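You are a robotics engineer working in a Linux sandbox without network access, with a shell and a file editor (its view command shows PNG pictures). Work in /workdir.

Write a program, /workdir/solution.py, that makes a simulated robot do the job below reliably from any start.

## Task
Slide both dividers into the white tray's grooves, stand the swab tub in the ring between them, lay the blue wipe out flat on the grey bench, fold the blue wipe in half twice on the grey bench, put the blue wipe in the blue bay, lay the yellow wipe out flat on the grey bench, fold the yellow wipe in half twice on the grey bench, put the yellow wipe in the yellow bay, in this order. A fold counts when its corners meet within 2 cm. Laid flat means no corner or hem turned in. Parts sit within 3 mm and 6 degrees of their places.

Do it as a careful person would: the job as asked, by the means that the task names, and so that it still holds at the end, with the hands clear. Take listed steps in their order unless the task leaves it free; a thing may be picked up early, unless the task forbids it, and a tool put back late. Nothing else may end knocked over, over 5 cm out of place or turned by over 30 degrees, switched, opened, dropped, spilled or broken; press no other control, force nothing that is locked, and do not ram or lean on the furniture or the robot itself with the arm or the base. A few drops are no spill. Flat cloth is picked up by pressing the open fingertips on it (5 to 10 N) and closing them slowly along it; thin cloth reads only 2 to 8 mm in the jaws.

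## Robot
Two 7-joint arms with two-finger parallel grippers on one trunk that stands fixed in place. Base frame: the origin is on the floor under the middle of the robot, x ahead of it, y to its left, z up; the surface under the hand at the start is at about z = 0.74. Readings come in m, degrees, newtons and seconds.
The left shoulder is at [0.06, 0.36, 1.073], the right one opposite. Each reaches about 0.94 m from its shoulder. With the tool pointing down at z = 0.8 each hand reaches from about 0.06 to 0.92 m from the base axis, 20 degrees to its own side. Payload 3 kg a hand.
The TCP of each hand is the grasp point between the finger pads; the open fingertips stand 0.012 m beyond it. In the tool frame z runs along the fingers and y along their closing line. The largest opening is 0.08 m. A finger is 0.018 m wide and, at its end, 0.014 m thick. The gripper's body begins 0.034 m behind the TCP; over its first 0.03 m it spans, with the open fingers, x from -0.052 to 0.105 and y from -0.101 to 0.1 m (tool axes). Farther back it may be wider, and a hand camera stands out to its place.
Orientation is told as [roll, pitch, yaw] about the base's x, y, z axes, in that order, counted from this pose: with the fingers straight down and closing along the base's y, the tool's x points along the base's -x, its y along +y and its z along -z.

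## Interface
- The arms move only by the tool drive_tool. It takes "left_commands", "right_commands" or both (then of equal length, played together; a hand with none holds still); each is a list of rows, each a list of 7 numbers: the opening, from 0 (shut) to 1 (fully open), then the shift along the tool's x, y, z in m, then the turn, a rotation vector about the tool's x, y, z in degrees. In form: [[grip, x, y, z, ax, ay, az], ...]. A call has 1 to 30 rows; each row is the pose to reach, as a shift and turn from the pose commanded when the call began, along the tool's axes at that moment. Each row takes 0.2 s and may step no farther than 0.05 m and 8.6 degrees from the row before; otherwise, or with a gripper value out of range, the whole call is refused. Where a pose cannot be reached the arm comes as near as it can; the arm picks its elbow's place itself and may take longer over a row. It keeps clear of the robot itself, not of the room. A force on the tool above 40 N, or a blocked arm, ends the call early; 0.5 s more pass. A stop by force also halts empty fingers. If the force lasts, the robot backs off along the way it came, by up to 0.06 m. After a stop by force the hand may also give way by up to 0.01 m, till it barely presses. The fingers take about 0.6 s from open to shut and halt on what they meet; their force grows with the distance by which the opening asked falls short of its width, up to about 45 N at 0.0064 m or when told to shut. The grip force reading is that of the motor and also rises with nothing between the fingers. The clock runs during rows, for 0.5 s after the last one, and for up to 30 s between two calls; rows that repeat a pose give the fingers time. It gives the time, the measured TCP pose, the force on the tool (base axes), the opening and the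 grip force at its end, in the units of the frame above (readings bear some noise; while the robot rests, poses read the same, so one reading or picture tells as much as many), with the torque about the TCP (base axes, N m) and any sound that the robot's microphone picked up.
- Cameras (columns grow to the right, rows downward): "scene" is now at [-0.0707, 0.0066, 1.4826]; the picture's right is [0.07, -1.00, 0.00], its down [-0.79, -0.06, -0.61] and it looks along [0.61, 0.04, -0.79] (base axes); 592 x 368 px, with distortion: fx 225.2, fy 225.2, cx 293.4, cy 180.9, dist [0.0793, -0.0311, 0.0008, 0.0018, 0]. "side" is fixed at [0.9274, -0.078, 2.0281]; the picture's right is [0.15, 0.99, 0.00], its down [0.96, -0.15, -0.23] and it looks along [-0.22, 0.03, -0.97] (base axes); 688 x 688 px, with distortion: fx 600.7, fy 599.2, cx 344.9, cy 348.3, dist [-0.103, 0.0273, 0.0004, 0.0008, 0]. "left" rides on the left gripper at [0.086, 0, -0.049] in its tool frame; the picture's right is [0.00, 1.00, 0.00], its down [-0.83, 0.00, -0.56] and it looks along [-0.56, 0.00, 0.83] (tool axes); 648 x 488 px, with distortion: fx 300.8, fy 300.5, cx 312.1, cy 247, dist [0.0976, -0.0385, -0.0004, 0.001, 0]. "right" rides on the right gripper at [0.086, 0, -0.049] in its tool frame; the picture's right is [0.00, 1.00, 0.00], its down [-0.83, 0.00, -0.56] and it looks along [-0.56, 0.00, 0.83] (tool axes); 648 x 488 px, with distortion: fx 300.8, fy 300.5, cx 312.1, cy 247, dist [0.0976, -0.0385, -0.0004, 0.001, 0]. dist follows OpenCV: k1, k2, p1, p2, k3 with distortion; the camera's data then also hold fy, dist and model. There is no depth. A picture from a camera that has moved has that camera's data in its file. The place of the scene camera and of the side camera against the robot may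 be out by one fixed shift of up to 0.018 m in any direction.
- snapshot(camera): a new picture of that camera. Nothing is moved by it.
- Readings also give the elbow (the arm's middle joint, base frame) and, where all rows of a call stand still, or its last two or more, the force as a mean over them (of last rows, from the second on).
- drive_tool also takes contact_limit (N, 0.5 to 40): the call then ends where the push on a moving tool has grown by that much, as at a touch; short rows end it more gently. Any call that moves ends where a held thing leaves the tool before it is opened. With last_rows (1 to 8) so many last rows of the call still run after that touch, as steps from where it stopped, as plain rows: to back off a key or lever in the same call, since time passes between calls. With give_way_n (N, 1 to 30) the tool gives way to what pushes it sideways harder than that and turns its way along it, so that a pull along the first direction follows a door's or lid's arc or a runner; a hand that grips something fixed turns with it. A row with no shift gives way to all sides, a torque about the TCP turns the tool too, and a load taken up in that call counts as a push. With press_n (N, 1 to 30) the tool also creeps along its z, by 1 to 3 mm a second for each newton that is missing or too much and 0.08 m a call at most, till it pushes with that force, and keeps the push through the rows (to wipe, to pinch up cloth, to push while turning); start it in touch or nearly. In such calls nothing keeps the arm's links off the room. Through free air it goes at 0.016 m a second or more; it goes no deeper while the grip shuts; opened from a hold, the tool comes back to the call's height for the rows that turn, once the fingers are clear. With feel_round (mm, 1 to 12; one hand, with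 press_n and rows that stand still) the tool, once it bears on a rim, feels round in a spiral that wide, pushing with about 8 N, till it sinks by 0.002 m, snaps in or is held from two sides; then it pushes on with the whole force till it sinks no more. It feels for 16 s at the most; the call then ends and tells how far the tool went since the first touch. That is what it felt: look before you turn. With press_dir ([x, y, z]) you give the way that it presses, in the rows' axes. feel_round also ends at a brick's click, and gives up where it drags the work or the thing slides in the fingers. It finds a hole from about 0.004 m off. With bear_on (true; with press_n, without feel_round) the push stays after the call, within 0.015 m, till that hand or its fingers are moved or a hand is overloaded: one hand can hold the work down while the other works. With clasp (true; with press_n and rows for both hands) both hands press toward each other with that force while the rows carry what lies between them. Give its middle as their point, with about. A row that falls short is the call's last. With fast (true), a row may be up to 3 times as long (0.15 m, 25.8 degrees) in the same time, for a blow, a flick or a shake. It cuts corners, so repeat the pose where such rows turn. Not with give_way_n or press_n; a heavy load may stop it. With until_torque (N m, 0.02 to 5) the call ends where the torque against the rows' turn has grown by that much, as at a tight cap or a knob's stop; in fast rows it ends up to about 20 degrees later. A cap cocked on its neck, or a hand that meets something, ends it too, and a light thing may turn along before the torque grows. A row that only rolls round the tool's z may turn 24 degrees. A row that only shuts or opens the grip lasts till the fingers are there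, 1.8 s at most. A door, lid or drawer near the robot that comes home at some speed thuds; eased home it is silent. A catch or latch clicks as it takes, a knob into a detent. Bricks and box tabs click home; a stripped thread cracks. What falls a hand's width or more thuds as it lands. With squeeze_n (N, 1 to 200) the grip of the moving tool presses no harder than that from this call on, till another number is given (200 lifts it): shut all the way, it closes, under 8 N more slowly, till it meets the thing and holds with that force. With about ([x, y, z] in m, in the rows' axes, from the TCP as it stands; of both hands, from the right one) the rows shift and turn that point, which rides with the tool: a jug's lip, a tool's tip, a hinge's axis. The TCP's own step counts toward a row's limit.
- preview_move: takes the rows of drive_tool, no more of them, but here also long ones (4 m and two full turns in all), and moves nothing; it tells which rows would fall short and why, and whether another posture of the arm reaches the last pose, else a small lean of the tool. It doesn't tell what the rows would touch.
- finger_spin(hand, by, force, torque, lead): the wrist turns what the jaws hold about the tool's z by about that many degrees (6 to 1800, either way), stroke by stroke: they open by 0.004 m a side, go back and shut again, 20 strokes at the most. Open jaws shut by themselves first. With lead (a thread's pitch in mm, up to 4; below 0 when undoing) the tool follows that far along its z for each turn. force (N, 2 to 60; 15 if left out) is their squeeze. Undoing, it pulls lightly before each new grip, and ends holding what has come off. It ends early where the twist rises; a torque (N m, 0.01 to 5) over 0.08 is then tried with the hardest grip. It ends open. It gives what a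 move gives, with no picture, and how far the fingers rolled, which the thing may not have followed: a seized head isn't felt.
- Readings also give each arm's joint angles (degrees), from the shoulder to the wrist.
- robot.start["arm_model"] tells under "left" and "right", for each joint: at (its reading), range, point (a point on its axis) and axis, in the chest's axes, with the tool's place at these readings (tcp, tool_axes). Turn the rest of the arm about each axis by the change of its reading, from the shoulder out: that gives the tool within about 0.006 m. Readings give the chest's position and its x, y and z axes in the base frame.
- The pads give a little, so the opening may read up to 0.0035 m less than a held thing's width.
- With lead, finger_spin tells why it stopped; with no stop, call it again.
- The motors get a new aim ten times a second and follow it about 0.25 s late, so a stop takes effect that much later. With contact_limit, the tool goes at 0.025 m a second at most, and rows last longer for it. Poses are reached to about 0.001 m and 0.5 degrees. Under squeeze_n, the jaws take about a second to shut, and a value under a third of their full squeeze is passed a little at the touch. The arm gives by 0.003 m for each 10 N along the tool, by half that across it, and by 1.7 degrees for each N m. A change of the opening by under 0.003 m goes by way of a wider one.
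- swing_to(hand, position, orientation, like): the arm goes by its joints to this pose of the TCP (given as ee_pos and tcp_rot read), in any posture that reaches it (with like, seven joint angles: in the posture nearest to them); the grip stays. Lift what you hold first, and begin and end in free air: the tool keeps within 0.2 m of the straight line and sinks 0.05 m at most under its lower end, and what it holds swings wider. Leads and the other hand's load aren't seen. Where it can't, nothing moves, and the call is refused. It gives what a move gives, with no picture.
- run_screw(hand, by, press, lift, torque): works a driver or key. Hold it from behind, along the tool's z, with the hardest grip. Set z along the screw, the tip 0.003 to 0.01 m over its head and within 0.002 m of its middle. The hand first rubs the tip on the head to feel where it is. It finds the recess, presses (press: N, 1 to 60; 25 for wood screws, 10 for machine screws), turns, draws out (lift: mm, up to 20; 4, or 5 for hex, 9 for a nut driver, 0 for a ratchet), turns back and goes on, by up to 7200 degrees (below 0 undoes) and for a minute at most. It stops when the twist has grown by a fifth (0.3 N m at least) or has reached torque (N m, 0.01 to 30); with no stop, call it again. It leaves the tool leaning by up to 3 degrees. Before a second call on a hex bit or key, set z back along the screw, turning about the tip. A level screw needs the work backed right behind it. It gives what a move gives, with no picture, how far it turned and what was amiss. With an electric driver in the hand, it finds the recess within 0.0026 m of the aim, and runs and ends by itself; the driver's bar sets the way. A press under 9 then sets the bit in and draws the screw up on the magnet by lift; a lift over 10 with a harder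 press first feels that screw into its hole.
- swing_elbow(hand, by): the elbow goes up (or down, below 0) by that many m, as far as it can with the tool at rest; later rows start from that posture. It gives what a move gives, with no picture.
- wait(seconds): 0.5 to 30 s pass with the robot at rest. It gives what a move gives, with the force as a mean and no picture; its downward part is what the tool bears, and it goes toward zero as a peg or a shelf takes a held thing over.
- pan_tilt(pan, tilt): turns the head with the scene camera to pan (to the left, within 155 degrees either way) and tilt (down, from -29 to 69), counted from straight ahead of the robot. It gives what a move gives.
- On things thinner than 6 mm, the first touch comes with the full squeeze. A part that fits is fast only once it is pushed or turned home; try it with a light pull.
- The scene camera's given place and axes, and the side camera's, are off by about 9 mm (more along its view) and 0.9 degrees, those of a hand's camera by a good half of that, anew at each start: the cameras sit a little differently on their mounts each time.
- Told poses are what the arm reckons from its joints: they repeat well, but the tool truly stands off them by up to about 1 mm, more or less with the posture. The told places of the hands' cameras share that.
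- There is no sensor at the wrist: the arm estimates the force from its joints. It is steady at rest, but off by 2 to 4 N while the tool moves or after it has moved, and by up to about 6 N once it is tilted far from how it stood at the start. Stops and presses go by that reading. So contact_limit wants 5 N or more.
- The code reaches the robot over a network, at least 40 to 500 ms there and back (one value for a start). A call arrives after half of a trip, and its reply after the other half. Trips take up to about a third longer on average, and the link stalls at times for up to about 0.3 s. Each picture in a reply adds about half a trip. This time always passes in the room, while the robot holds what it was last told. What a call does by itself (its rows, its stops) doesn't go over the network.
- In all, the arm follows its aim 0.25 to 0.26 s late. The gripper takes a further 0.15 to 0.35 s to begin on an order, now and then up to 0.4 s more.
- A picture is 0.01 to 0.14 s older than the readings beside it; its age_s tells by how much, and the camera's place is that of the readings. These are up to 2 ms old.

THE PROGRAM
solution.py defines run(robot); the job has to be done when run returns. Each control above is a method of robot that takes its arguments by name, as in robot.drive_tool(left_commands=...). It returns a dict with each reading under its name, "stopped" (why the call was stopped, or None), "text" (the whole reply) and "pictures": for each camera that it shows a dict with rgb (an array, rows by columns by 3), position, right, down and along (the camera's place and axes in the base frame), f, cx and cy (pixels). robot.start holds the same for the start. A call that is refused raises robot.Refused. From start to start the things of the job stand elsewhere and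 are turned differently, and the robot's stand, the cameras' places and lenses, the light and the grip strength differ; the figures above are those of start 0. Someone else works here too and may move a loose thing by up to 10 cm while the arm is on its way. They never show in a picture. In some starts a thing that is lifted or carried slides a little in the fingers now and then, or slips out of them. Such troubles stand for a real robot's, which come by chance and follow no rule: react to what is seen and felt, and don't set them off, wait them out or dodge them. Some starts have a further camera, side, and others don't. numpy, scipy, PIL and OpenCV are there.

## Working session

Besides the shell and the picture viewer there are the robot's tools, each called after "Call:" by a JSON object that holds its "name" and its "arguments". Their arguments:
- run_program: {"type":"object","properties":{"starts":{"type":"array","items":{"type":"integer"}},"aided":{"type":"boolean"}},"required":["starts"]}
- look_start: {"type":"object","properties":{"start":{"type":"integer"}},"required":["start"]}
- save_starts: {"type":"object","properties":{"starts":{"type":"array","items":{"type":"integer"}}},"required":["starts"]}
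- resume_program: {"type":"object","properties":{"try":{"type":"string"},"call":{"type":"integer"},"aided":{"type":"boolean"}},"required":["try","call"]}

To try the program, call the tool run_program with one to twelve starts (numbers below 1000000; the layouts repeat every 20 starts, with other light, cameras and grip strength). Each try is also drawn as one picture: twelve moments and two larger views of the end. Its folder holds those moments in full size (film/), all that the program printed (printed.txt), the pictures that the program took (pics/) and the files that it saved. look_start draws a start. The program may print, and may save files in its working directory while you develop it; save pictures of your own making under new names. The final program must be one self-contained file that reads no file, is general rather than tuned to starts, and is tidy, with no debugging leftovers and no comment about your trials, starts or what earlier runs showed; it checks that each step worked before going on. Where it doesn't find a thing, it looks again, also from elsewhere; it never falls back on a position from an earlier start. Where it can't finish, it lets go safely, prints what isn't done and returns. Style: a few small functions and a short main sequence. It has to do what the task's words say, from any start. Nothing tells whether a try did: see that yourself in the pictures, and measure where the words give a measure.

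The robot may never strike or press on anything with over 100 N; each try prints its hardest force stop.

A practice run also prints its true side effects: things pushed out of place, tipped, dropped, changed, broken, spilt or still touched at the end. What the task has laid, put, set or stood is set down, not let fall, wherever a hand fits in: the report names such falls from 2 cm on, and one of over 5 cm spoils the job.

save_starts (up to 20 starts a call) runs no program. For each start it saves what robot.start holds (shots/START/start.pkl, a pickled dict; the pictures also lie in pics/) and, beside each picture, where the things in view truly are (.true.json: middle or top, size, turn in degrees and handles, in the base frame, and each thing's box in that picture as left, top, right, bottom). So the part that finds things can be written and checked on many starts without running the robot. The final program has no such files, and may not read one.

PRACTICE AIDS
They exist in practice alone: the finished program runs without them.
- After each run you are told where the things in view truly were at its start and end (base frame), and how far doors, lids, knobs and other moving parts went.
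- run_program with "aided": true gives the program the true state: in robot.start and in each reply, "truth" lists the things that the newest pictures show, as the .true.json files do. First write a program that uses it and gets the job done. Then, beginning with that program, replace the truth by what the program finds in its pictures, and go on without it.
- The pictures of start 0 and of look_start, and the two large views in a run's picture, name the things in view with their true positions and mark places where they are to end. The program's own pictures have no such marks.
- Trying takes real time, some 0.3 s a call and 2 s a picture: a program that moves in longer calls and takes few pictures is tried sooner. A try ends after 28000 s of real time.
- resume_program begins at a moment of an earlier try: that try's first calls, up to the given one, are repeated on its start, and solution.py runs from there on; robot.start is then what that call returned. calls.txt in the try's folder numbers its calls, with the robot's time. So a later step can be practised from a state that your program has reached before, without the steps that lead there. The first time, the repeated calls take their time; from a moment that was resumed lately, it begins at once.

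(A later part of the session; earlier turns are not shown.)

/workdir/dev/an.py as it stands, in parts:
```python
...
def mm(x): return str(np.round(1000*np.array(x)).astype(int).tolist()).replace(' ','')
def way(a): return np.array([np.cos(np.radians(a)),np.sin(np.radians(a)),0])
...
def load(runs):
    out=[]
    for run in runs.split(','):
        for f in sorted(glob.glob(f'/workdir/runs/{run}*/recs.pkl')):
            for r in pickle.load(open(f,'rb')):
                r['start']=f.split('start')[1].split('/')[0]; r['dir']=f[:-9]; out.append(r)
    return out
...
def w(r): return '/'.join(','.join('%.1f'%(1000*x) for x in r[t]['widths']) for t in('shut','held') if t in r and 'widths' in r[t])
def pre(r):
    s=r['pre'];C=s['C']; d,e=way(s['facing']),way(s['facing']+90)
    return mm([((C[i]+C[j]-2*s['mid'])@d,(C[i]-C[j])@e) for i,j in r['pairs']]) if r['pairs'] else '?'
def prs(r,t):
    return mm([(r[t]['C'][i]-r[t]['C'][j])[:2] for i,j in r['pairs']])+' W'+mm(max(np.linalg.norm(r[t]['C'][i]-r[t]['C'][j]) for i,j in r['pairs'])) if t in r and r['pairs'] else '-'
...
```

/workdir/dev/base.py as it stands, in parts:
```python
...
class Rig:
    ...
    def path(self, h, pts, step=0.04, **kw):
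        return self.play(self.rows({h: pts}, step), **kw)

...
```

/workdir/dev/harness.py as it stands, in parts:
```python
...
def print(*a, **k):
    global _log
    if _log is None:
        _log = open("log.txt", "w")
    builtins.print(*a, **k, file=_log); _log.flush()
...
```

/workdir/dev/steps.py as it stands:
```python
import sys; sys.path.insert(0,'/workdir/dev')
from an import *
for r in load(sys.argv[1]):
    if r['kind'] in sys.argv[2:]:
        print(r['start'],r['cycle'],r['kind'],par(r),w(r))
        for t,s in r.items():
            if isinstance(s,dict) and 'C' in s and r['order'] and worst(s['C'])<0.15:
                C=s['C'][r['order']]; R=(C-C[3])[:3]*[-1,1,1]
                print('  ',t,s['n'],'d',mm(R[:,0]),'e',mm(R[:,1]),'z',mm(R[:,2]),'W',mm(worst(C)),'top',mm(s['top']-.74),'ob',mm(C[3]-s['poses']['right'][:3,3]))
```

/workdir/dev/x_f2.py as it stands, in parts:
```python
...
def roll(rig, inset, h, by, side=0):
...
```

```bash
cd /workdir && cat dev/x_one.py dev/x_air.py; sed -n 1,45p dev/x_cl2.py; ls -la --time-style=+%H:%M dev/x_* | awk '{print $6,$7}' | sort | tr '\n' ' '
```

```text
def lay(rig, hand, end, yaw, back, path, step=0.015):
    carry(rig, *({hand: tool(at_height(end, TOUCH + h) + x * way(back), yaw)} for x, h in path), step=step)

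def fold2(rig, tray, opening, force, lead=0.0, off=0.0, hand="left"):
    shape = survey(rig, V["colour"], tray, WORK)
    left, right = midline(shape.quad(), True)
    middle, facing = (left + right) / 2, heading(left - right) - 90
    poses = {hand: tool(middle + lead * way(facing) + off * way(facing + 90), facing - 90)}
    approach(rig, poses, opening)
    widths = pinch(rig, poses, force)
    rig.look(hand)
    carry(rig, raised(poses, 0.04), step=0.015)
    rig.look(hand)
    carry(rig, raised(poses, 0.1))
    lay(rig, hand, WORK, -90, 0, [(0.12, 0.135)], 0.02)
    mark("bay", 0, "held", widths)
    rig.look(hand)
    L = 0.1225 - opening / 2
    lay(rig, hand, WORK, -90, 0, [(0.12, L + 0.02), (0.05, L - 0.012), (0.0, 0.045), (-0.06, 0.006)])
    let_go(rig, poses, 0.035)
    lift_off(rig, poses)
    mark("bay", 0, "folded")

def to_bay(rig, tray, s=0.025, colour="blue"):
    shape = survey(rig, V["colour"], tray, WORK)
    right, left = sorted(sorted(shape.quad(), key=lambda tip: tip[0])[:2], key=lambda tip: tip[1])
    yaw = heading(left - right)
    poses = {"right": tool((left + right) / 2 + (s - 0.025) * way(yaw - 90), yaw)}
    approach(rig, {"left": ASIDE["left"]}, OPEN, 0.1)
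    approach(rig, poses, 0.05)
    widths = pinch(rig, poses, 8)
    carry(rig, raised({"right": shifted(poses["right"], 0.015 * way(yaw - 90))}, 0.04), raised({"right": shifted(poses["right"], 0.08 * way(yaw - 90))}, 0.13), step=0.015)
    yaw = heading(tray[:3, 0]) - 90 * np.sign(BAY[colour])
    bay = placed(tray, [0, BAY[colour], 0])
    lay(rig, "right", bay, yaw, yaw - 90, [(0.15, 0.14)], 0.025)
    mark("bay", yaw - 90, "held", widths)
    lay(rig, "right", bay, yaw, yaw - 90, [(0.07, 0.105), (-0.02, 0.06), (-0.06, 0.038)], 0.012)
    mark("bay", yaw - 90, "over")
    rig.look("right")
    lay(rig, "right", bay, yaw, yaw - 90, [(-0.045, 0.01)], 0.008)
    rig.look("right")
    let_go(rig, poses, 0.025)
    lift_off(rig, poses, 0.12)
    mark("bay", yaw - 90, "in bay")
    rig.look("right")

def experiment(rig):
    tray = resumed(rig)
    V.update(colour="blue", order=[0, 3, 2, 1])
    trial(rig, tray)
    note("".join(l for l in open("events.txt") if "see#" not in l))

def experiment(rig):
    k = [0, 2].index(layout(rig))
    def home():
        rig.follow({h: [tool([0.5, 0.24 * SIDE[h], 1.0], -50 * SIDE[h])] for h in HANDS})
        for h in HANDS:
            if SIDE[h] * rig.state[h + "_elbow"][1] > 0.37:
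                rig.state = rig.robot.swing_elbow(hand=h, by=0.2)
    home()
    cases = [[(0.105, 0, th, y) for th, y in ((-45, 0.06), (-60, 0.06), (-75, 0.06), (-90, 0.06), (45, 0.06), (60, 0.06), (75, 0.06), (90, 0.06), (90, 0.15))],
             [(0.05, ln, th, 0.06) for th, ln in ((0, 5), (0, 12), (-30, 5), (-30, 12), (-45, 12), (15, 12), (30, 5), (30, 12), (45, 12))]][k]
    for half, lean, th, y in cases:
        c = np.array([0.43, y, 0])
        both(rig, [pair(c + 0.92 * UP, 0.13, t, lean) for t in np.linspace(0, th, 4)])
        out = []
        for s, z in ((0, 0.8), (0.06, 0.98), (-0.06, 0.8)):
            ps = pair(c + s * axis(th) + z * UP, half, th, lean)
            t0 = rig.state["clock"]
            both(rig, [ps])
            out.append("%.2f/%.2f e%d t%.1f%s" % (rig.state["left_elbow"][1], rig.state["right_elbow"][1], 1000 * max(np.linalg.norm(rig.place(h) - ps[h][:3, 3]) for h in HANDS), rig.state["clock"] - t0, " LEANT" * ("leant" in rig.state["text"])))
        note(half, lean, th, y, "|".join(out))
        both(rig, [pair(c + 0.92 * UP, 0.13, t, lean) for t in np.linspace(th, 0, 4)])
        for h in HANDS:
            if SIDE[h] * rig.state[h + "_elbow"][1] > 0.37:
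                rig.state = rig.robot.swing_elbow(hand=h, by=0.2)
                note("  swing", h, rig.state[h + "_elbow"], [int(j) for j in rig.state[h + "_joint angles"]])

def pinch(rig, poses, opening=0.04, z=0.757, force=7):
    for h in poses: rig.opening[h] = opening
    rig.follow({h: [shifted(p, UP * (0.82 - p[2, 3]))] for h, p in poses.items()})
    rig.follow({h: [shifted(p, UP * (z - p[2, 3]))] for h, p in poses.items()}, step=0.02)
    rig.grip(list(poses), opening, 3, press_n=force)
    rig.grip(list(poses), 0.0, 4, press_n=force)

def top(rig, c):
    rig.follow({"left": [shifted(rig.pose("left"), 0.06 * UP), viewpoint([c[0], c[1], BENCH], c[2], -60, 22)], "right": [shifted(rig.pose("right"), 0.06 * UP), tool([0.42, -0.32, 0.98], 45)]})
    rig.look("left")

def arc(a, b, height, yaw):
    return [tool(a + (b - a) * (1 - np.cos(t)) / 2 + height * np.sin(t) * UP, yaw) for t in np.linspace(0, np.pi, 16)[1:]]

def experiment(rig):
    k = [0, 2, 3, 4, 7, 8].index(layout(rig))
    op, inset = [(0.024, 0.012), (0.03, 0.005), (0.016, 0.008), (0.03, 0.0), (0.04, 0.008), (0.02, 0.014)][k]
    C, m = corners_of("yellow", "start")
    P = {}
    for h, i in (("left", 2), ("right", 3)):
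        d = unit(at_height(m - C[i], 0))
        P[h] = tool(C[i] + 0.022 * d, heading(d))
    po = (0.04, 0.028, 0.02)[k % 3]
    pinch(rig, P, po)
    rig.follow({h: [shifted(rig.pose(h), 0.3 * UP)] for h in HANDS})
    Y = 0.05
    def both(*pts, half=0.106):
        return {h: [tool([x, Y + SIDE[h] * half, z], -SIDE[h] * 45) for x, z in pts] for h in HANDS}
    rig.follow(both((0.62, 1.03)))
    rig.follow(both((0.60, 0.98), (0.47, 0.82), (0.39, 0.77), (0.34, 0.757)), step=0.025)
    if k < 3:
        rig.grip(HANDS, 0, 3, press_n=4)
        rig.grip(HANDS, po, 3, press_n=4)
    else:
        rig.grip(HANDS, 0, 3, press_n=4)
        rig.grip(HANDS, 0.06, 3, press_n=4)
    top(rig, (0.45, Y, 0.32))
    C, m = corners_of("yellow", "flat")
    P, Q = {}, {}
    for h, i, j, o in (("left", 2, 1, 3), ("right", 3, 0, 2)):
        d = unit(at_height(C[j] - C[i], 0)); e = unit(at_height(C[o] - C[i], 0))
        P[h] = tool(C[i] + inset * d + 0.018 * e, heading(e)); Q[h] = C[j] + 0.018 * e - 0.008 * d
    pinch(rig, P, op)
    rig.look("left")
14:21 dev/x_parts.py 14:26 dev/x_cl1.py 14:31 dev/x_cl2.py 14:41 dev/x_cl3.py 14:49 dev/x_cl4.py 14:53 dev/x_cl5.py 14:58 dev/x_cl6.py 15:04 dev/x_cl7.py 15:09 dev/x_cl8.py 15:16 dev/x_air.py 15:20 dev/x_sd.py 15:27 dev/x_common.py 15:27 dev/x_mid.py 15:49 dev/x_slide.py 16:29 dev/x_drag.py 17:44 dev/x_f2.py 18:28 dev/x_tr.py 18:37 dev/x_one.py 19:05 dev/x_scr.py 19:13 dev/x_cyc.py 20:46 dev/x_b1.py 20:46 dev/x_r.py 22:12 dev/x_b2.py 22:19 dev/x_b3.py 22:19 dev/x_fix.py 22:19 dev/x_trial.py 
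```

```bash
cd /workdir && python3 -c "import mujoco; print(mujoco.__version__)"; nproc; free -g; pip list 2>/dev/null | head -50; which gcc g++ cc clang
```

```text
3.10.0
2
               total        used        free      shared  buff/cache   available
Mem:               3           0           3           0           0           3
Swap:              0           0           0which: no gcc in (/usr/local/sbin:/usr/local/bin:/usr/sbin:/usr/bin:/sbin:/bin)
which: no g++ in (/usr/local/sbin:/usr/local/bin:/usr/sbin:/usr/bin:/sbin:/bin)
which: no cc in (/usr/local/sbin:/usr/local/bin:/usr/sbin:/usr/bin:/sbin:/bin)
which: no clang in (/usr/local/sbin:/usr/local/bin:/usr/sbin:/usr/bin:/sbin:/bin)
```

```bash
cd /workdir && cat > dev/t5.py <<'E'
import sys; sys.path.insert(0,'/workdir/dev')
from an import *
for r in load(sys.argv[1]):
    if r['kind']=='F1' and 'pre' in r:
        s=r['pre'];C=s['C'];q=s['quad']
        k=[np.linalg.norm(q-c,axis=1).argmin() for c in C]
        ang=np.degrees(np.arctan2(*(C[1]-C[0])[1::-1]))
        print(r['start'],r['colour'][0],'sides',mm(np.linalg.norm(C-np.roll(C,-1,0),axis=1)),'diag',mm(np.linalg.norm(C[:2]-C[2:],axis=1)),'seen',mm(np.linalg.norm(q[k][:2]-q[k][2:],axis=1)),'z',mm(C[:,2]-.74),'top',mm(s['top']-.74),'ang',round(ang),'up',int(np.sign(np.cross(C[1]-C[0],C[3]-C[0])[2])),pre(r),prs(r,'post'))
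E
python3 dev/t5.py 037,034
```

```text
81 b sides [241,242,245,240] diag [343,341] seen [340,347] z [2,13,1,4] top 13 ang -175 up 1 [[6,-1],[1,0]] [[50,45],[1,5]] W67
81 y sides [242,244,247,244] diag [347,344] seen [345,344] z [2,1,1,4] top 9 ang -1 up 1 [[0,1],[-3,1]] [[2,0],[1,4]] W5
82 b sides [241,245,241,239] diag [349,335] seen [351,335] z [1,3,1,2] top 11 ang -92 up 1 [[0,-11],[-3,-11]] [[0,-10],[2,-4]] W11
83 b sides [241,245,244,241] diag [350,337] seen [347,337] z [1,1,1,5] top 6 ang -94 up 1 [[-1,-5],[4,-9]] [[2,-8],[2,-6]] W10
83 y sides [242,244,247,243] diag [347,344] seen [344,344] z [2,1,1,3] top 9 ang -1 up 1 [[-1,3],[1,2]] [[1,-1],[1,3]] W4
84 b sides [241,246,245,244] diag [350,340] seen [349,340] z [1,1,1,5] top 9 ang -91 up 1 [[6,-7],[2,-11]] [[6,-7],[4,-5]] W11
84 y sides [242,244,248,244] diag [347,345] seen [344,345] z [1,1,1,3] top 11 ang -2 up 1 [[7,-1],[0,-1]] [[5,-2],[3,2]] W5
85 b sides [242,245,242,244] diag [348,340] seen [345,341] z [2,2,1,5] top 8 ang 180 up 1 [[6,3],[1,4]] [[4,8],[11,10]] W16
85 y sides [241,244,247,243] diag [347,343] seen [345,343] z [6,1,1,3] top 9 ang -1 up 1 [[3,3],[2,2]] [[2,2],[1,5]] W6
86 b sides [246,238,242,236] diag [344,337] seen [339,338] z [1,2,1,2] top 14 ang -174 up 1 [[8,2],[4,4]] [[15,2],[4,2]] W15
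86 y sides [239,241,247,241] diag [345,339] seen [344,342] z [4,1,1,3] top 10 ang 5 up 1 [[4,4],[3,4]] [[3,1],[3,5]] W6
87 b sides [243,247,241,242] diag [346,342] seen [345,344] z [1,1,1,5] top 7 ang 0 up 1 [[1,4],[0,-1]] [[3,2],[1,2]] W6
87 y sides [242,243,245,243] diag [347,341] seen [346,341] z [7,1,1,3] top 10 ang -3 up 1 [[-2,5],[-1,5]] [[2,2],[2,7]] W8
88 b sides [242,245,246,245] diag [350,342] seen [348,340] z [1,2,2,5] top 7 ang -90 up 1 [[6,-5],[4,-9]] [[18,-7],[17,-8]] W20
89 b sides [241,244,234,218] diag [342,320] seen [347,334] z [7,8,7,9] top 13 ang 4 up 1 [[5,26],[-1,0]] [[13,16],[-1,6]] W22
90 b sides [244,243,242,242] diag [347,339] seen [345,340] z [1,2,1,4] top 10 ang 0 up 1 [[-1,8],[2,7]] [[1,4],[1,7]] W8
90 y sides [242,243,247,243] diag [347,342] seen [344,344] z [1,1,1,4] top 9 ang -1 up 1 [[0,4],[1,4]] [[3,1],[1,5]] W5
93 b sides [240,243,244,240] diag [348,335] seen [348,335] z [1,2,3,5] top 8 ang -95 up 1 [[-1,-7],[0,-11]] [[2,-9],[2,-7]] W10
93 y sides [242,244,247,242] diag [347,343] seen [346,344] z [6,1,1,2] top 8 ang -2 up 1 [[-3,5],[0,3]] [[2,0],[1,3]] W5
60 y sides [236,243,246,241] diag [344,340] seen [341,342] z [2,1,1,4] top 11 ang 3 up 1 [[0,1],[-5,0]] [[2,1],[2,5]] W6
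61 y sides [241,244,246,243] diag [347,342] seen [346,343] z [6,1,1,4] top 8 ang -1 up 1 [[3,4],[2,3]] [[-2,2],[0,6]] W6
61 y sides [242,239,240,244] diag [347,335] seen [347,337] z [5,1,1,3] top 10 ang 90 up 1 [[1,-6],[4,-8]] [[119,-16],[153,-13]] W154
61 y sides [242,234,245,243] diag [346,336] seen [343,339] z [1,10,4,1] top 13 ang -94 up -1 [[5,2],[-2,6]] [[-2,3],[25,13]] W30
62 y sides [239,241,246,240] diag [345,338] seen [345,336] z [8,1,1,4] top 8 ang 93 up 1 [[2,-9],[3,-1]] [[0,-6],[2,-1]] W10
62 y sides [242,238,242,240] diag [342,338] seen [345,340] z [10,2,6,1] top 11 ang 178 up 1 [[2,5],[5,4]] [[26,-2],[5,5]] W31
63 y sides [241,244,247,242] diag [346,343] seen [344,344] z [2,1,1,3] top 10 ang -2 up 1 [[-2,1],[-6,-1]] [[-1,1],[0,4]] W4
63 y sides [240,245,242,244] diag [346,341] seen [344,339] z [4,1,7,4] top 10 ang -94 up 1 [[-1,-2],[-1,-4]] [[4,-8],[1,-3]] W11
64 y sides [241,242,246,243] diag [345,342] seen [344,345] z [3,1,1,3] top 9 ang -2 up 1 [[2,-1],[-4,0]] [[2,0],[2,3]] W4
64 y sides [235,239,242,244] diag [340,339] seen [344,338] z [6,1,1,4] top 10 ang -88 up 1 [[4,-2],[-4,-9]] [[4,-3],[3,-5]] W8
65 y sides [242,244,247,243] diag [346,345] seen [344,345] z [3,1,1,3] top 8 ang -2 up 1 [[-1,0],[-4,-1]] [[3,-1],[2,2]] W4
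66 y sides [240,244,246,240] diag [345,342] seen [343,341] z [6,1,1,4] top 9 ang -3 up 1 [[0,4],[0,0]] [[4,1],[0,3]] W4
66 y sides [241,238,240,241] diag [342,336] seen [343,338] z [7,1,7,9] top 9 ang 86 up 1 [[-6,0],[1,-1]] [[4,-5],[1,0]] W13
67 y sides [242,244,247,242] diag [345,344] seen [344,345] z [7,1,1,3] top 9 ang -1 up 1 [[1,2],[2,0]] [[2,1],[2,4]] W5
67 y sides [237,239,231,237] diag [345,322] seen [346,333] z [4,1,7,7] top 15 ang -90 up 1 [[-2,-13],[10,-7]] [[159,-23],[151,-17]] W161
67 y sides [240,236,236,237] diag [345,325] seen [346,340] z [2,19,1,1] top 19 ang -92 up -1 [[2,12],[-6,9]] [[3,9],[-4,10]] W16
68 y sides [242,244,246,239] diag [343,344] seen [343,343] z [9,1,1,3] top 10 ang -3 up 1 [[4,3],[6,-2]] [[0,9],[16,12]] W20
68 y sides [240,244,245,245] diag [344,345] seen [343,344] z [4,3,6,4] top 8 ang -2 up 1 [[5,-2],[5,-1]] [[1,-2],[1,1]] W8
69 y sides [238,243,247,243] diag [345,342] seen [345,342] z [11,1,1,5] top 11 ang 1 up 1 [[0,2],[0,2]] [[2,2],[1,6]] W7
72 y sides [239,244,246,244] diag [346,342] seen [343,343] z [1,1,1,4] top 9 ang -2 up 1 [[0,0],[-4,1]] [[2,1],[2,5]] W6
74 y sides [242,242,245,237] diag [345,338] seen [345,342] z [4,1,1,6] top 12 ang 3 up 1 [[2,6],[-2,1]] -
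74 y sides [247,242,231,242] diag [344,337] seen [344,339] z [1,1,2,11] top 14 ang 91 up 1 [[-2,4],[0,-12]] [[3,-6],[2,-5]] W7
```

```bash
cd /workdir && ls -d runs/*/recs.pkl | sed 's/runs\///; s/_start.*//' | uniq -c | tr '\n' ' '; cat > dev/t6.py <<'E'
import sys; sys.path.insert(0,'/workdir/dev')
from an import *
rows=[]
for r in load(sys.argv[1]):
    if r['kind'][:2]=='F2' and 'pre' in r and r['pairs'] and r['order']:
        s=r['pre'];C=s['C']
        tag='hang' if 'hang' in r else 'held'
        if tag not in r or 'C' not in r[tag]: continue
        H=r[tag]['C']; d=way(s['facing']); 
        if d[0]<0: d=-d
        P=r[tag]['poses']['right']
        o=[]
        for i,j in r['pairs']:
            if (C[i]-C[j])@d<0: i,j=j,i
            o.append([(C[i]+C[j]-2*s['mid'])@d,(C[i]-C[j])@d,P[2,3]-H[i,2],P[2,3]-H[j,2]])
        if abs(o[0][0])>.03 or abs(o[1][0])>.03: continue
        rows.append((o[0][0],f"{r['dir'][14:17]} {r['start']}.{r['cycle']} op{mm(r['par'].get('op',0))} {tag} outer sum,len,far,near {mm(o[0])} inner {mm(o[1])} w{w(r)}"))
for _,t in sorted(rows): print(t)
E
python3 dev/t6.py 034,035,036,037,038
```

```text
     12 033      12 034       1 035       1 036      12 037       1 038       1 039       1 040 034 63.1 op66 held outer sum,len,far,near [-6,242,94,107] inner [4,246,113,111] w3.4,4.1/3.4,4.1
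037 82.0 op66 hang outer sum,len,far,near [-5,240,107,106] inner [7,246,126,105] w3.2,3.5/3.2,3.4
034 74.1 op66 held outer sum,len,far,near [-4,247,108,111] inner [7,248,121,114] w3.9,9.2/3.7,8.7
034 62.0 op74 held outer sum,len,far,near [-4,241,98,108] inner [5,247,114,113] w5.3,7.0/5.0,7.0
037 93.0 op66 hang outer sum,len,far,near [-3,243,110,109] inner [11,245,126,110] w3.9,4.0/3.7,4.0
037 83.0 op66 hang outer sum,len,far,near [-2,244,111,110] inner [12,246,127,111] w3.6,11.9/3.6,4.0
034 64.1 op66 held outer sum,len,far,near [-2,243,99,105] inner [7,241,109,109] w3.6,6.6/3.6,4.5
037 84.0 op66 hang outer sum,len,far,near [0,244,109,112] inner [13,246,125,113] w4.1,11.6/3.8,9.3
037 88.0 op66 hang outer sum,len,far,near [0,247,112,114] inner [15,247,127,112] w10.1,11.2/3.4,9.6
038 64.0 op66 hang outer sum,len,far,near [1,244,110,105] inner [-3,248,113,123] w3.6,3.6/3.6,3.6
037 87.0 op66 hang outer sum,len,far,near [1,245,111,108] inner [-2,246,113,114] w3.5,4.6/3.5,4.5
034 65.0 op74 held outer sum,len,far,near [1,244,100,107] inner [-1,247,113,113] w4.0,6.9/3.8,6.3
034 66.1 op74 held outer sum,len,far,near [2,240,96,101] inner [7,245,112,111] w3.5,6.4/3.5,5.8
034 63.0 op66 held outer sum,len,far,near [2,244,111,106] inner [-3,247,113,124] w3.7,3.7/3.7,3.7
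034 66.0 op74 held outer sum,len,far,near [3,243,101,99] inner [0,247,102,101] w3.8,4.2/3.8,4.2
034 72.0 op74 held outer sum,len,far,near [3,242,101,109] inner [-3,248,103,116] w3.6,8.7/3.6,8.1
037 81.1 op66 hang outer sum,len,far,near [3,243,111,109] inner [0,247,114,115] w4.7,5.5/4.6,4.8
034 64.0 op66 held outer sum,len,far,near [4,244,110,106] inner [0,248,113,117] w3.9,3.9/3.9,3.9
035 64.0 op66 held outer sum,len,far,near [4,244,107,90] inner [0,248,107,100] w3.9,4.2/3.6,3.9
036 64.0 op66 held outer sum,len,far,near [5,244,107,91] inner [1,248,107,117] w3.9,3.6/3.9,3.6
034 68.1 op66 held outer sum,len,far,near [6,244,107,110] inner [7,247,113,113] w6.3,5.0/3.6,4.6
034 69.0 op66 held outer sum,len,far,near [6,244,111,99] inner [-3,247,113,115] w3.7,5.4/3.7,4.4
037 86.0 op66 hang outer sum,len,far,near [6,244,100,108] inner [4,246,112,110] w4.2,4.9/4.0,4.6
037 93.1 op66 hang outer sum,len,far,near [6,244,112,108] inner [2,246,115,114] w4.3,4.6/4.0,4.5
037 83.1 op66 hang outer sum,len,far,near [6,243,109,99] inner [3,246,111,110] w3.6,4.0/3.6,4.0
034 60.0 op66 held outer sum,len,far,near [7,243,111,105] inner [1,247,112,113] w4.2,4.8/4.2,4.8
037 90.1 op66 hang outer sum,len,far,near [7,243,112,107] inner [2,248,114,114] w4.1,5.3/3.9,5.1
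037 84.1 op66 hang outer sum,len,far,near [7,244,108,105] inner [8,248,112,111] w4.1,4.6/4.1,4.3
037 87.1 op66 hang outer sum,len,far,near [8,242,111,94] inner [-1,247,114,113] w4.0,4.6/3.8,4.5
034 67.0 op66 held outer sum,len,far,near [8,244,110,103] inner [3,247,113,113] w3.5,4.3/3.5,4.3
037 86.1 op66 hang outer sum,len,far,near [9,243,111,96] inner [3,246,114,117] w4.2,4.7/4.1,4.6
037 90.0 op66 hang outer sum,len,far,near [9,243,110,98] inner [-3,245,113,114] w4.6,4.8/4.4,4.6
037 85.1 op66 hang outer sum,len,far,near [10,244,110,94] inner [3,247,110,113] w3.8,4.6/3.5,4.6
037 89.0 op66 hang outer sum,len,far,near [10,244,108,97] inner [-13,234,104,112] w4.0,4.5/3.9,4.3
034 61.0 op74 held outer sum,len,far,near [11,243,110,97] inner [4,248,114,115] w7.1,6.8/7.0,6.8
037 85.0 op66 hang outer sum,len,far,near [16,245,111,100] inner [-3,248,114,113] w4.1,6.5/3.5,5.7
```

```bash
cd /workdir && sed -n 1,22p runs/040_start66/log.txt | cut -c1-330; grep -c "!!" runs/037_start*/log.txt; grep -h "!!" runs/037_start*/log.txt | sed 's/.*!! //' | cut -c1-60 | sed 's/[0-9.]\+/N/g' | sort | uniq -c | sort -rn | head -20
```

```text
[1] t169.0  l:[0.4352,-0.0262,1.0743][-0.1,20.1,-45.8] F[0.7,2.1,0.5] w0.0797 ey0.30 j[-2,17,53,101,-11,88,9]
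[2] snap left #0
EV   see#0 t169 share 0.26 true 0.26 [8,10,2,3,5,10] 0.754
[3] t172.2  l:[0.5194,0.3304,0.8545][-0.4,0.0,-29.9] F[-0.6,0.0,-1.0] w0.0797 ey0.39 j[-33,11,35,144,-14,26,-16]
[4] t174.8  r:[0.4434,-0.0386,0.8077][-0.7,0.0,-44.8] F[-0.8,-1.4,-1.4] w0.071 ey-0.26 j[23,21,14,135,-13,24,94]
[5] t175.6  r:[0.4426,-0.04,0.7727][0.1,0.1,-44.6] F[0.0,-0.5,0.3] w0.071 ey-0.25 j[25,27,11,135,-16,18,96]
[6] t177.1  r:[0.4421,-0.0402,0.7529][0.0,0.1,-44.6] F[0.6,1.6,3.1] w0.071 ey-0.24 j[27,30,9,134,-17,16,97]
[7] t177.9  r:[0.4422,-0.0401,0.7529][0.0,0.0,-44.6] F[-1.5,-0.7,9.3] w0.071 ey-0.24 j[27,30,9,134,-17,16,97]
[8] t179.3  r:[0.4421,-0.0405,0.7541][0.2,0.0,-44.2] F[1.7,0.3,0.5] w0.0618 ey-0.24 j[27,29,9,134,-17,16,96]  !! stopped in row 3 (right hand): the force on the tool passed its limit at 40 N (the readings are from after the stop); the commanded pose is now the me
[9] t180.6  r:[0.4433,-0.0391,0.7544][0.1,0.0,-44.1] F[0.9,-2.3,3.8] w0.0058 ey-0.24 j[27,30,9,134,-17,16,96]  !! stopped in row 1 (right hand): the force on the tool passed its limit at 40 N (the readings are from after the stop); the commanded pose is now the me
[10] t182.9  r:[0.4434,-0.0395,0.7544][0.0,0.1,-44.0] F[0.5,0.1,1.7] w0.0051 ey-0.24 j[27,30,10,134,-17,16,96]
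[11] t183.7  r:[0.4433,-0.0395,0.7544][0.0,0.1,-44.0] F[0.0,0.2,1.4] w0.0051 ey-0.24 j[27,30,10,134,-17,16,96]
[12] snap right #1
[13] snap side #2
[14] t186.9  r:[0.3705,0.0305,0.9126][0.1,0.0,-44.8] F[0.2,-0.5,-0.8] w0.0051 ey-0.28 j[30,6,21,137,-4,36,99]
[15] snap right #3
[16] snap side #4
[17] t190.9  r:[0.4527,-0.0213,0.7583][0.0,0.0,-44.3] F[-0.3,-1.1,0.8] w0.0051 ey-0.24 j[28,31,10,130,-16,19,97]
[18] t192.5  r:[0.4527,-0.0213,0.7583][0.0,0.0,-44.3] F[-0.4,0.2,-0.6] w0.04 ey-0.24 j[28,31,10,130,-16,19,96]
[19] t193.5  r:[0.4523,-0.0215,0.794][0.0,0.0,-44.3] F[0.3,-1.7,-3.1] w0.04 ey-0.25 j[26,25,12,132,-14,23,95]
[20] snap right #5
[21] snap side #6
runs/037_start80/log.txt:6
runs/037_start81/log.txt:7
runs/037_start82/log.txt:6
runs/037_start83/log.txt:7
runs/037_start84/log.txt:7
runs/037_start85/log.txt:7
runs/037_start86/log.txt:6
runs/037_start87/log.txt:8
runs/037_start88/log.txt:6
runs/037_start89/log.txt:8
runs/037_start90/log.txt:7
runs/037_start93/log.txt:7
     73 stopped in row N (right hand): the force on the tool changed
      7 right hand out of reach, approached as far as the arm can: r
      1 stopped in row N (right hand): the held thing left the tool
      1 stopped in row N (right hand): the force on the tool passed 
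```

```bash
cd /workdir && python3 - <<'E'
import pickle,cv2,glob,os,numpy as np
V=pickle.load(open('runs/040_start66/views.pkl','rb'))
for v in V:
    t=[t for t in v['truth'] if t['name']=='yellow wipe']
    if v['cam']=='side' and t: print(v['n'],v['state']['right_ee_pos'],t[0]['centre'],t[0]['corners'])
fs=sorted(glob.glob('runs/040_start66/pics/*_side.png'));print(fs, os.listdir('runs/040_start66/film'))
a=cv2.imread(fs[1]); 
b=cv2.imread(sorted(glob.glob('runs/040_start66/film/*'))[5])
print(a.shape,b.shape)
a=cv2.resize(a[60:460,0:460],None,fx=1.6,fy=1.6,interpolation=cv2.INTER_CUBIC)
b=cv2.resize(b,(int(b.shape[1]*a.shape[0]/b.shape[0]),a.shape[0]))
cv2.imwrite('v/a.png',np.hstack([a,b]))
E
```

```text
13 [0.4433, -0.0395, 0.7544] [0.397, 0.004, 0.748] [[0.456, -0.044, 0.769], [0.456, 0.057, 0.749], [0.333, 0.062, 0.753], [0.353, -0.061, 0.752]]
16 [0.3705, 0.0305, 0.9126] [0.342, 0.062, 0.873] [[0.384, 0.026, 0.928], [0.401, 0.08, 0.857], [0.298, 0.116, 0.825], [0.317, -0.002, 0.852]]
21 [0.4523, -0.0215, 0.794] [0.41, 0.029, 0.749] [[0.47, -0.028, 0.763], [0.469, 0.087, 0.742], [0.347, 0.092, 0.75], [0.353, -0.031, 0.747]]
28 [0.4418, -0.0106, 0.7944] [0.409, 0.028, 0.747] [[0.469, -0.031, 0.749], [0.469, 0.086, 0.746], [0.348, 0.092, 0.75], [0.348, -0.031, 0.746]]
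34 [0.4553, -0.025, 0.7932] [0.409, 0.028, 0.747] [[0.468, -0.031, 0.748], [0.469, 0.086, 0.746], [0.348, 0.092, 0.75], [0.348, -0.031, 0.746]]
['runs/040_start66/pics/129_side.png', 'runs/040_start66/pics/133_side.png', 'runs/040_start66/pics/138_side.png', 'runs/040_start66/pics/146_side.png', 'runs/040_start66/pics/152_side.png'] ['09_165s.png', '02_32s.png', '06_106s.png', '04_64s.png', '10_197s.png', '00_0s.png', '11_209s.png', '08_145s.png', '01_12s.png', '07_126s.png', '05_91s.png', '03_47s.png']
(688, 688, 3) (400, 640, 3)
```

View /workdir/v/a.png

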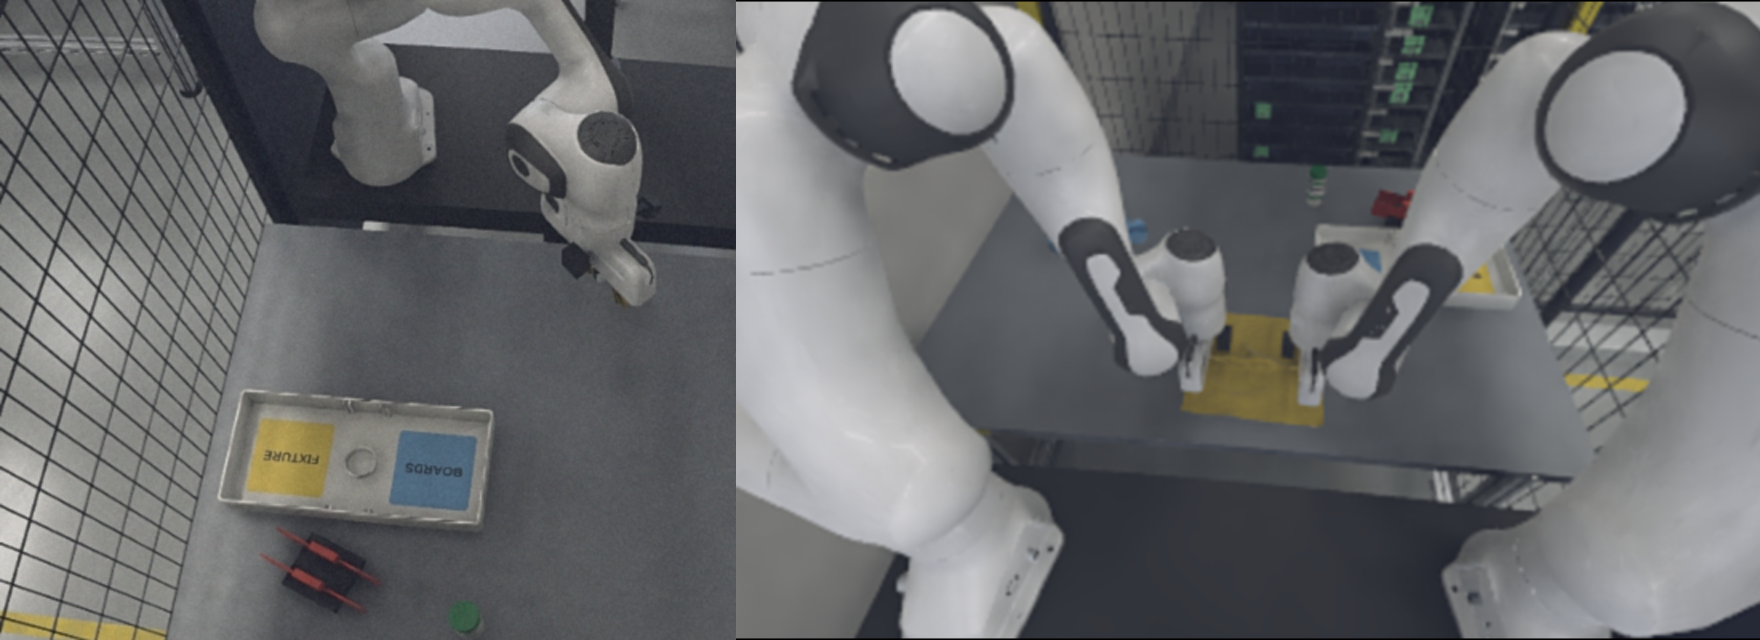

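```bash
cd /workdir && python3 dev/steps.py 038,036,035 F2 | cut -c1-150; sed -n '/^def fold_again/,/^def take_by/p' runs/037_start80/solution.py | sed -n 12,34p; python3 dev/an.py 034 F2 | cut -c1-200
```

```text
64 0 F2 op=66 tilt=50 squeeze=200 3.6,3.6/3.6,3.6
   hang 17 d [20,12,1] e [4,15,2] z [5,-13,-3] W 23 top 139 ob [1,-19,-110]
   held 19 d [28,20,2] e [3,15,2] z [14,-7,0] W 31 top 137 ob [-4,-18,-109]
   post 26 d [10,21,4] e [4,11,2] z [2,-2,1] W 24 top 17 ob [-80,303,-78]
64 0 F2 op=66 tilt=60 lead=0 drag=0 3.9,3.6/3.9,3.6
   held 15 d [19,14,2] e [4,20,1] z [16,-10,0] W 31 top 138 ob [-7,-15,-107]
   post 22 d [12,28,3] e [8,20,2] z [3,-1,4] W 34 top 24 ob [-79,304,-78]
64 0 F2 op=66 tilt=60 lead=0 drag=0 3.9,4.2/3.6,3.9
   held 15 d [29,25,1] e [4,6,2] z [17,7,0] W 34 top 141 ob [-10,-15,-107]
   post 22 d [29,32,28] e [4,4,2] z [4,0,0] W 32 top 17 ob [-65,308,-79]
    middle = middle + (-0.001) * way(0)
    pair_up(rec("pre", shape, mid=middle, facing=facing + 180), middle, facing + 180, 2)
    approach(rig, abreast(middle, half + 0.04, facing, lean=9), p["op"])
    V["pics"] = 1
    rig.follow(abreast(middle, half, facing, 0.055, 9), squeeze_n=p["squeeze"])
    ok = take_up(rig, abreast(middle, half, facing, lean=9), p["op"], 0.0027)
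    if ok:
        poses, T, D = abreast(WORK + [0.07, 0, 0], half, 0, lean=9), p["tilt"], 0
        trail(rig, poses, way(180), (0.07, 0.115, 0))
        rec("hang", look=["right"])
        trail(rig, poses, way(180), (0.08, 0.13, 25), (0.135 + D, 0.115, T), step=0.025)
        held(rig, poses)
        trail(rig, poses, way(180), (0.095 + D, 0.075, T), (0.06 + D, 0.052, min(48, T)), (0.03 + D / 2, 0.034, 37), (0, 0.018, 25))
        let_go(rig, poses, 0.035)
        trail(rig, poses, way(180), (-0.035, 0.018, 25), (-0.04, 0.04, 0), (-0.02, 0.06, 0), step=0.01)
    rig.follow(abreast(WORK, half + 0.05, 0, 0.06, 9), squeeze_n=200)
    return done(rig, colour, tray) if ok else None

def take_by_spine(rig, shape, p):
== F2
63.1 op=66 force=10 end=16 w3.4,4.1/3.4,4.1 pre [[-6,-1],[4,1]] held[-13,6,4] -> d[0,15,8] e[-6,7,7] z[11,0,0] W22 top22 [130,125,123,131]
68.1 op=66 force=10 end=16 w6.3,5.0/3.6,4.6 pre [[6,-1],[7,0]] held[-3,3,3] -> d[14,18,12] e[-3,1,1] z[10,1,0] W18 top19 [122,126,125,125]
64.0 op=66 force=10 end=30 w3.9,3.9/3.9,3.9 pre [[4,-3],[0,-3]] held[4,7,11] -> d[17,18,17] e[-3,-1,5] z[2,1,0] W18 top20 [125,126,125,126]
74.1 op=66 force=10 end=30 w3.9,9.2/3.7,8.7 pre [[-4,-2],[7,-1]] held[-3,10,3] -> d[4,16,10] e[-1,6,9] z[4,1,0] W17 top23 [126,126,125,135]
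60.0 op=66 force=6 end=16 w4.2,4.8/4.2,4.8 pre [[7,0],[1,-1]] held[6,7,8] -> d[17,18,15] e[3,6,2] z[2,0,0] W19 top21 [126,124,122,124]
67.0 op=66 force=6 end=16 w3.5,4.3/3.5,4.3 pre [[8,0],[3,1]] held[7,10,10] -> d[17,19,15] e[-1,1,4] z[2,1,0] W19 top24 [125,124,126,123]
69.0 op=66 force=6 end=16 w3.7,5.4/3.7,4.4 pre [[6,-3],[-3,-2]] held[12,14,16] -> d[17,18,17] e[-4,-1,4] z[3,2,1] W18 top17 [126,126,125,125]
63.0 op=66 force=6 end=30 w3.7,3.7/3.7,3.7 pre [[2,-3],[-3,-2]] held[5,7,18] -> d[14,16,23] e[-4,-2,9] z[1,0,2] W25 top19 [129,126,123,124]
64.1 op=66 force=6 end=30 w3.6,6.6/3.6,4.5 pre [[-2,-1],[7,0]] held[-6,4,4] -> d[9,15,7] e[-7,-1,12] z[11,0,0] W22 top32 [131,128,122,119]
72.0 op=74 force=10 end=30 w3.6,8.7/3.6,8.1 pre [[3,-3],[-3,-2]] held[-8,-6,7] -> d[-3,-4,8] e[-16,-14,-1] z[1,0,2] W19 top18 [136,125,122,125]
62.0 op=74 force=6 end=16 w5.3,7.0/5.0,7.0 pre [[-4,0],[5,-1]] held[-10,6,5] -> d[-3,13,9] e[-1,7,4] z[5,5,2] W18 top22 [124,122,123,133]
65.0 op=74 force=6 end=16 w4.0,6.9/3.8,6.3 pre [[1,-5],[-1,-3]] held[-7,6,6] -> d[0,12,11] e[-13,-2,2] z[1,3,2] W19 top19 [137,123,123,134]
66.1 op=74 force=6 end=16 w3.5,6.4/3.5,5.8 pre [[2,0],[7,3]] held[-5,11,10] -> d[27,38,31] e[-1,8,4] z[0,2,2] W39 top21 [124,118,125,130]
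61.0 op=74 force=6 end=30 w7.1,6.8/7.0,6.8 pre [[11,0],[4,-1]] held[13,17,18] -> d[24,26,23] e[1,3,7] z[2,1,0] W26 top19 [124,128,124,132]
66.0 op=74 force=6 end=30 w3.8,4.2/3.8,4.2 pre [[3,-4],[0,-2]] held[2,3,2] -> d[8,9,8] e[-4,-2,0] z[4,3,1] W10 top14 [125,125,124,126]
```

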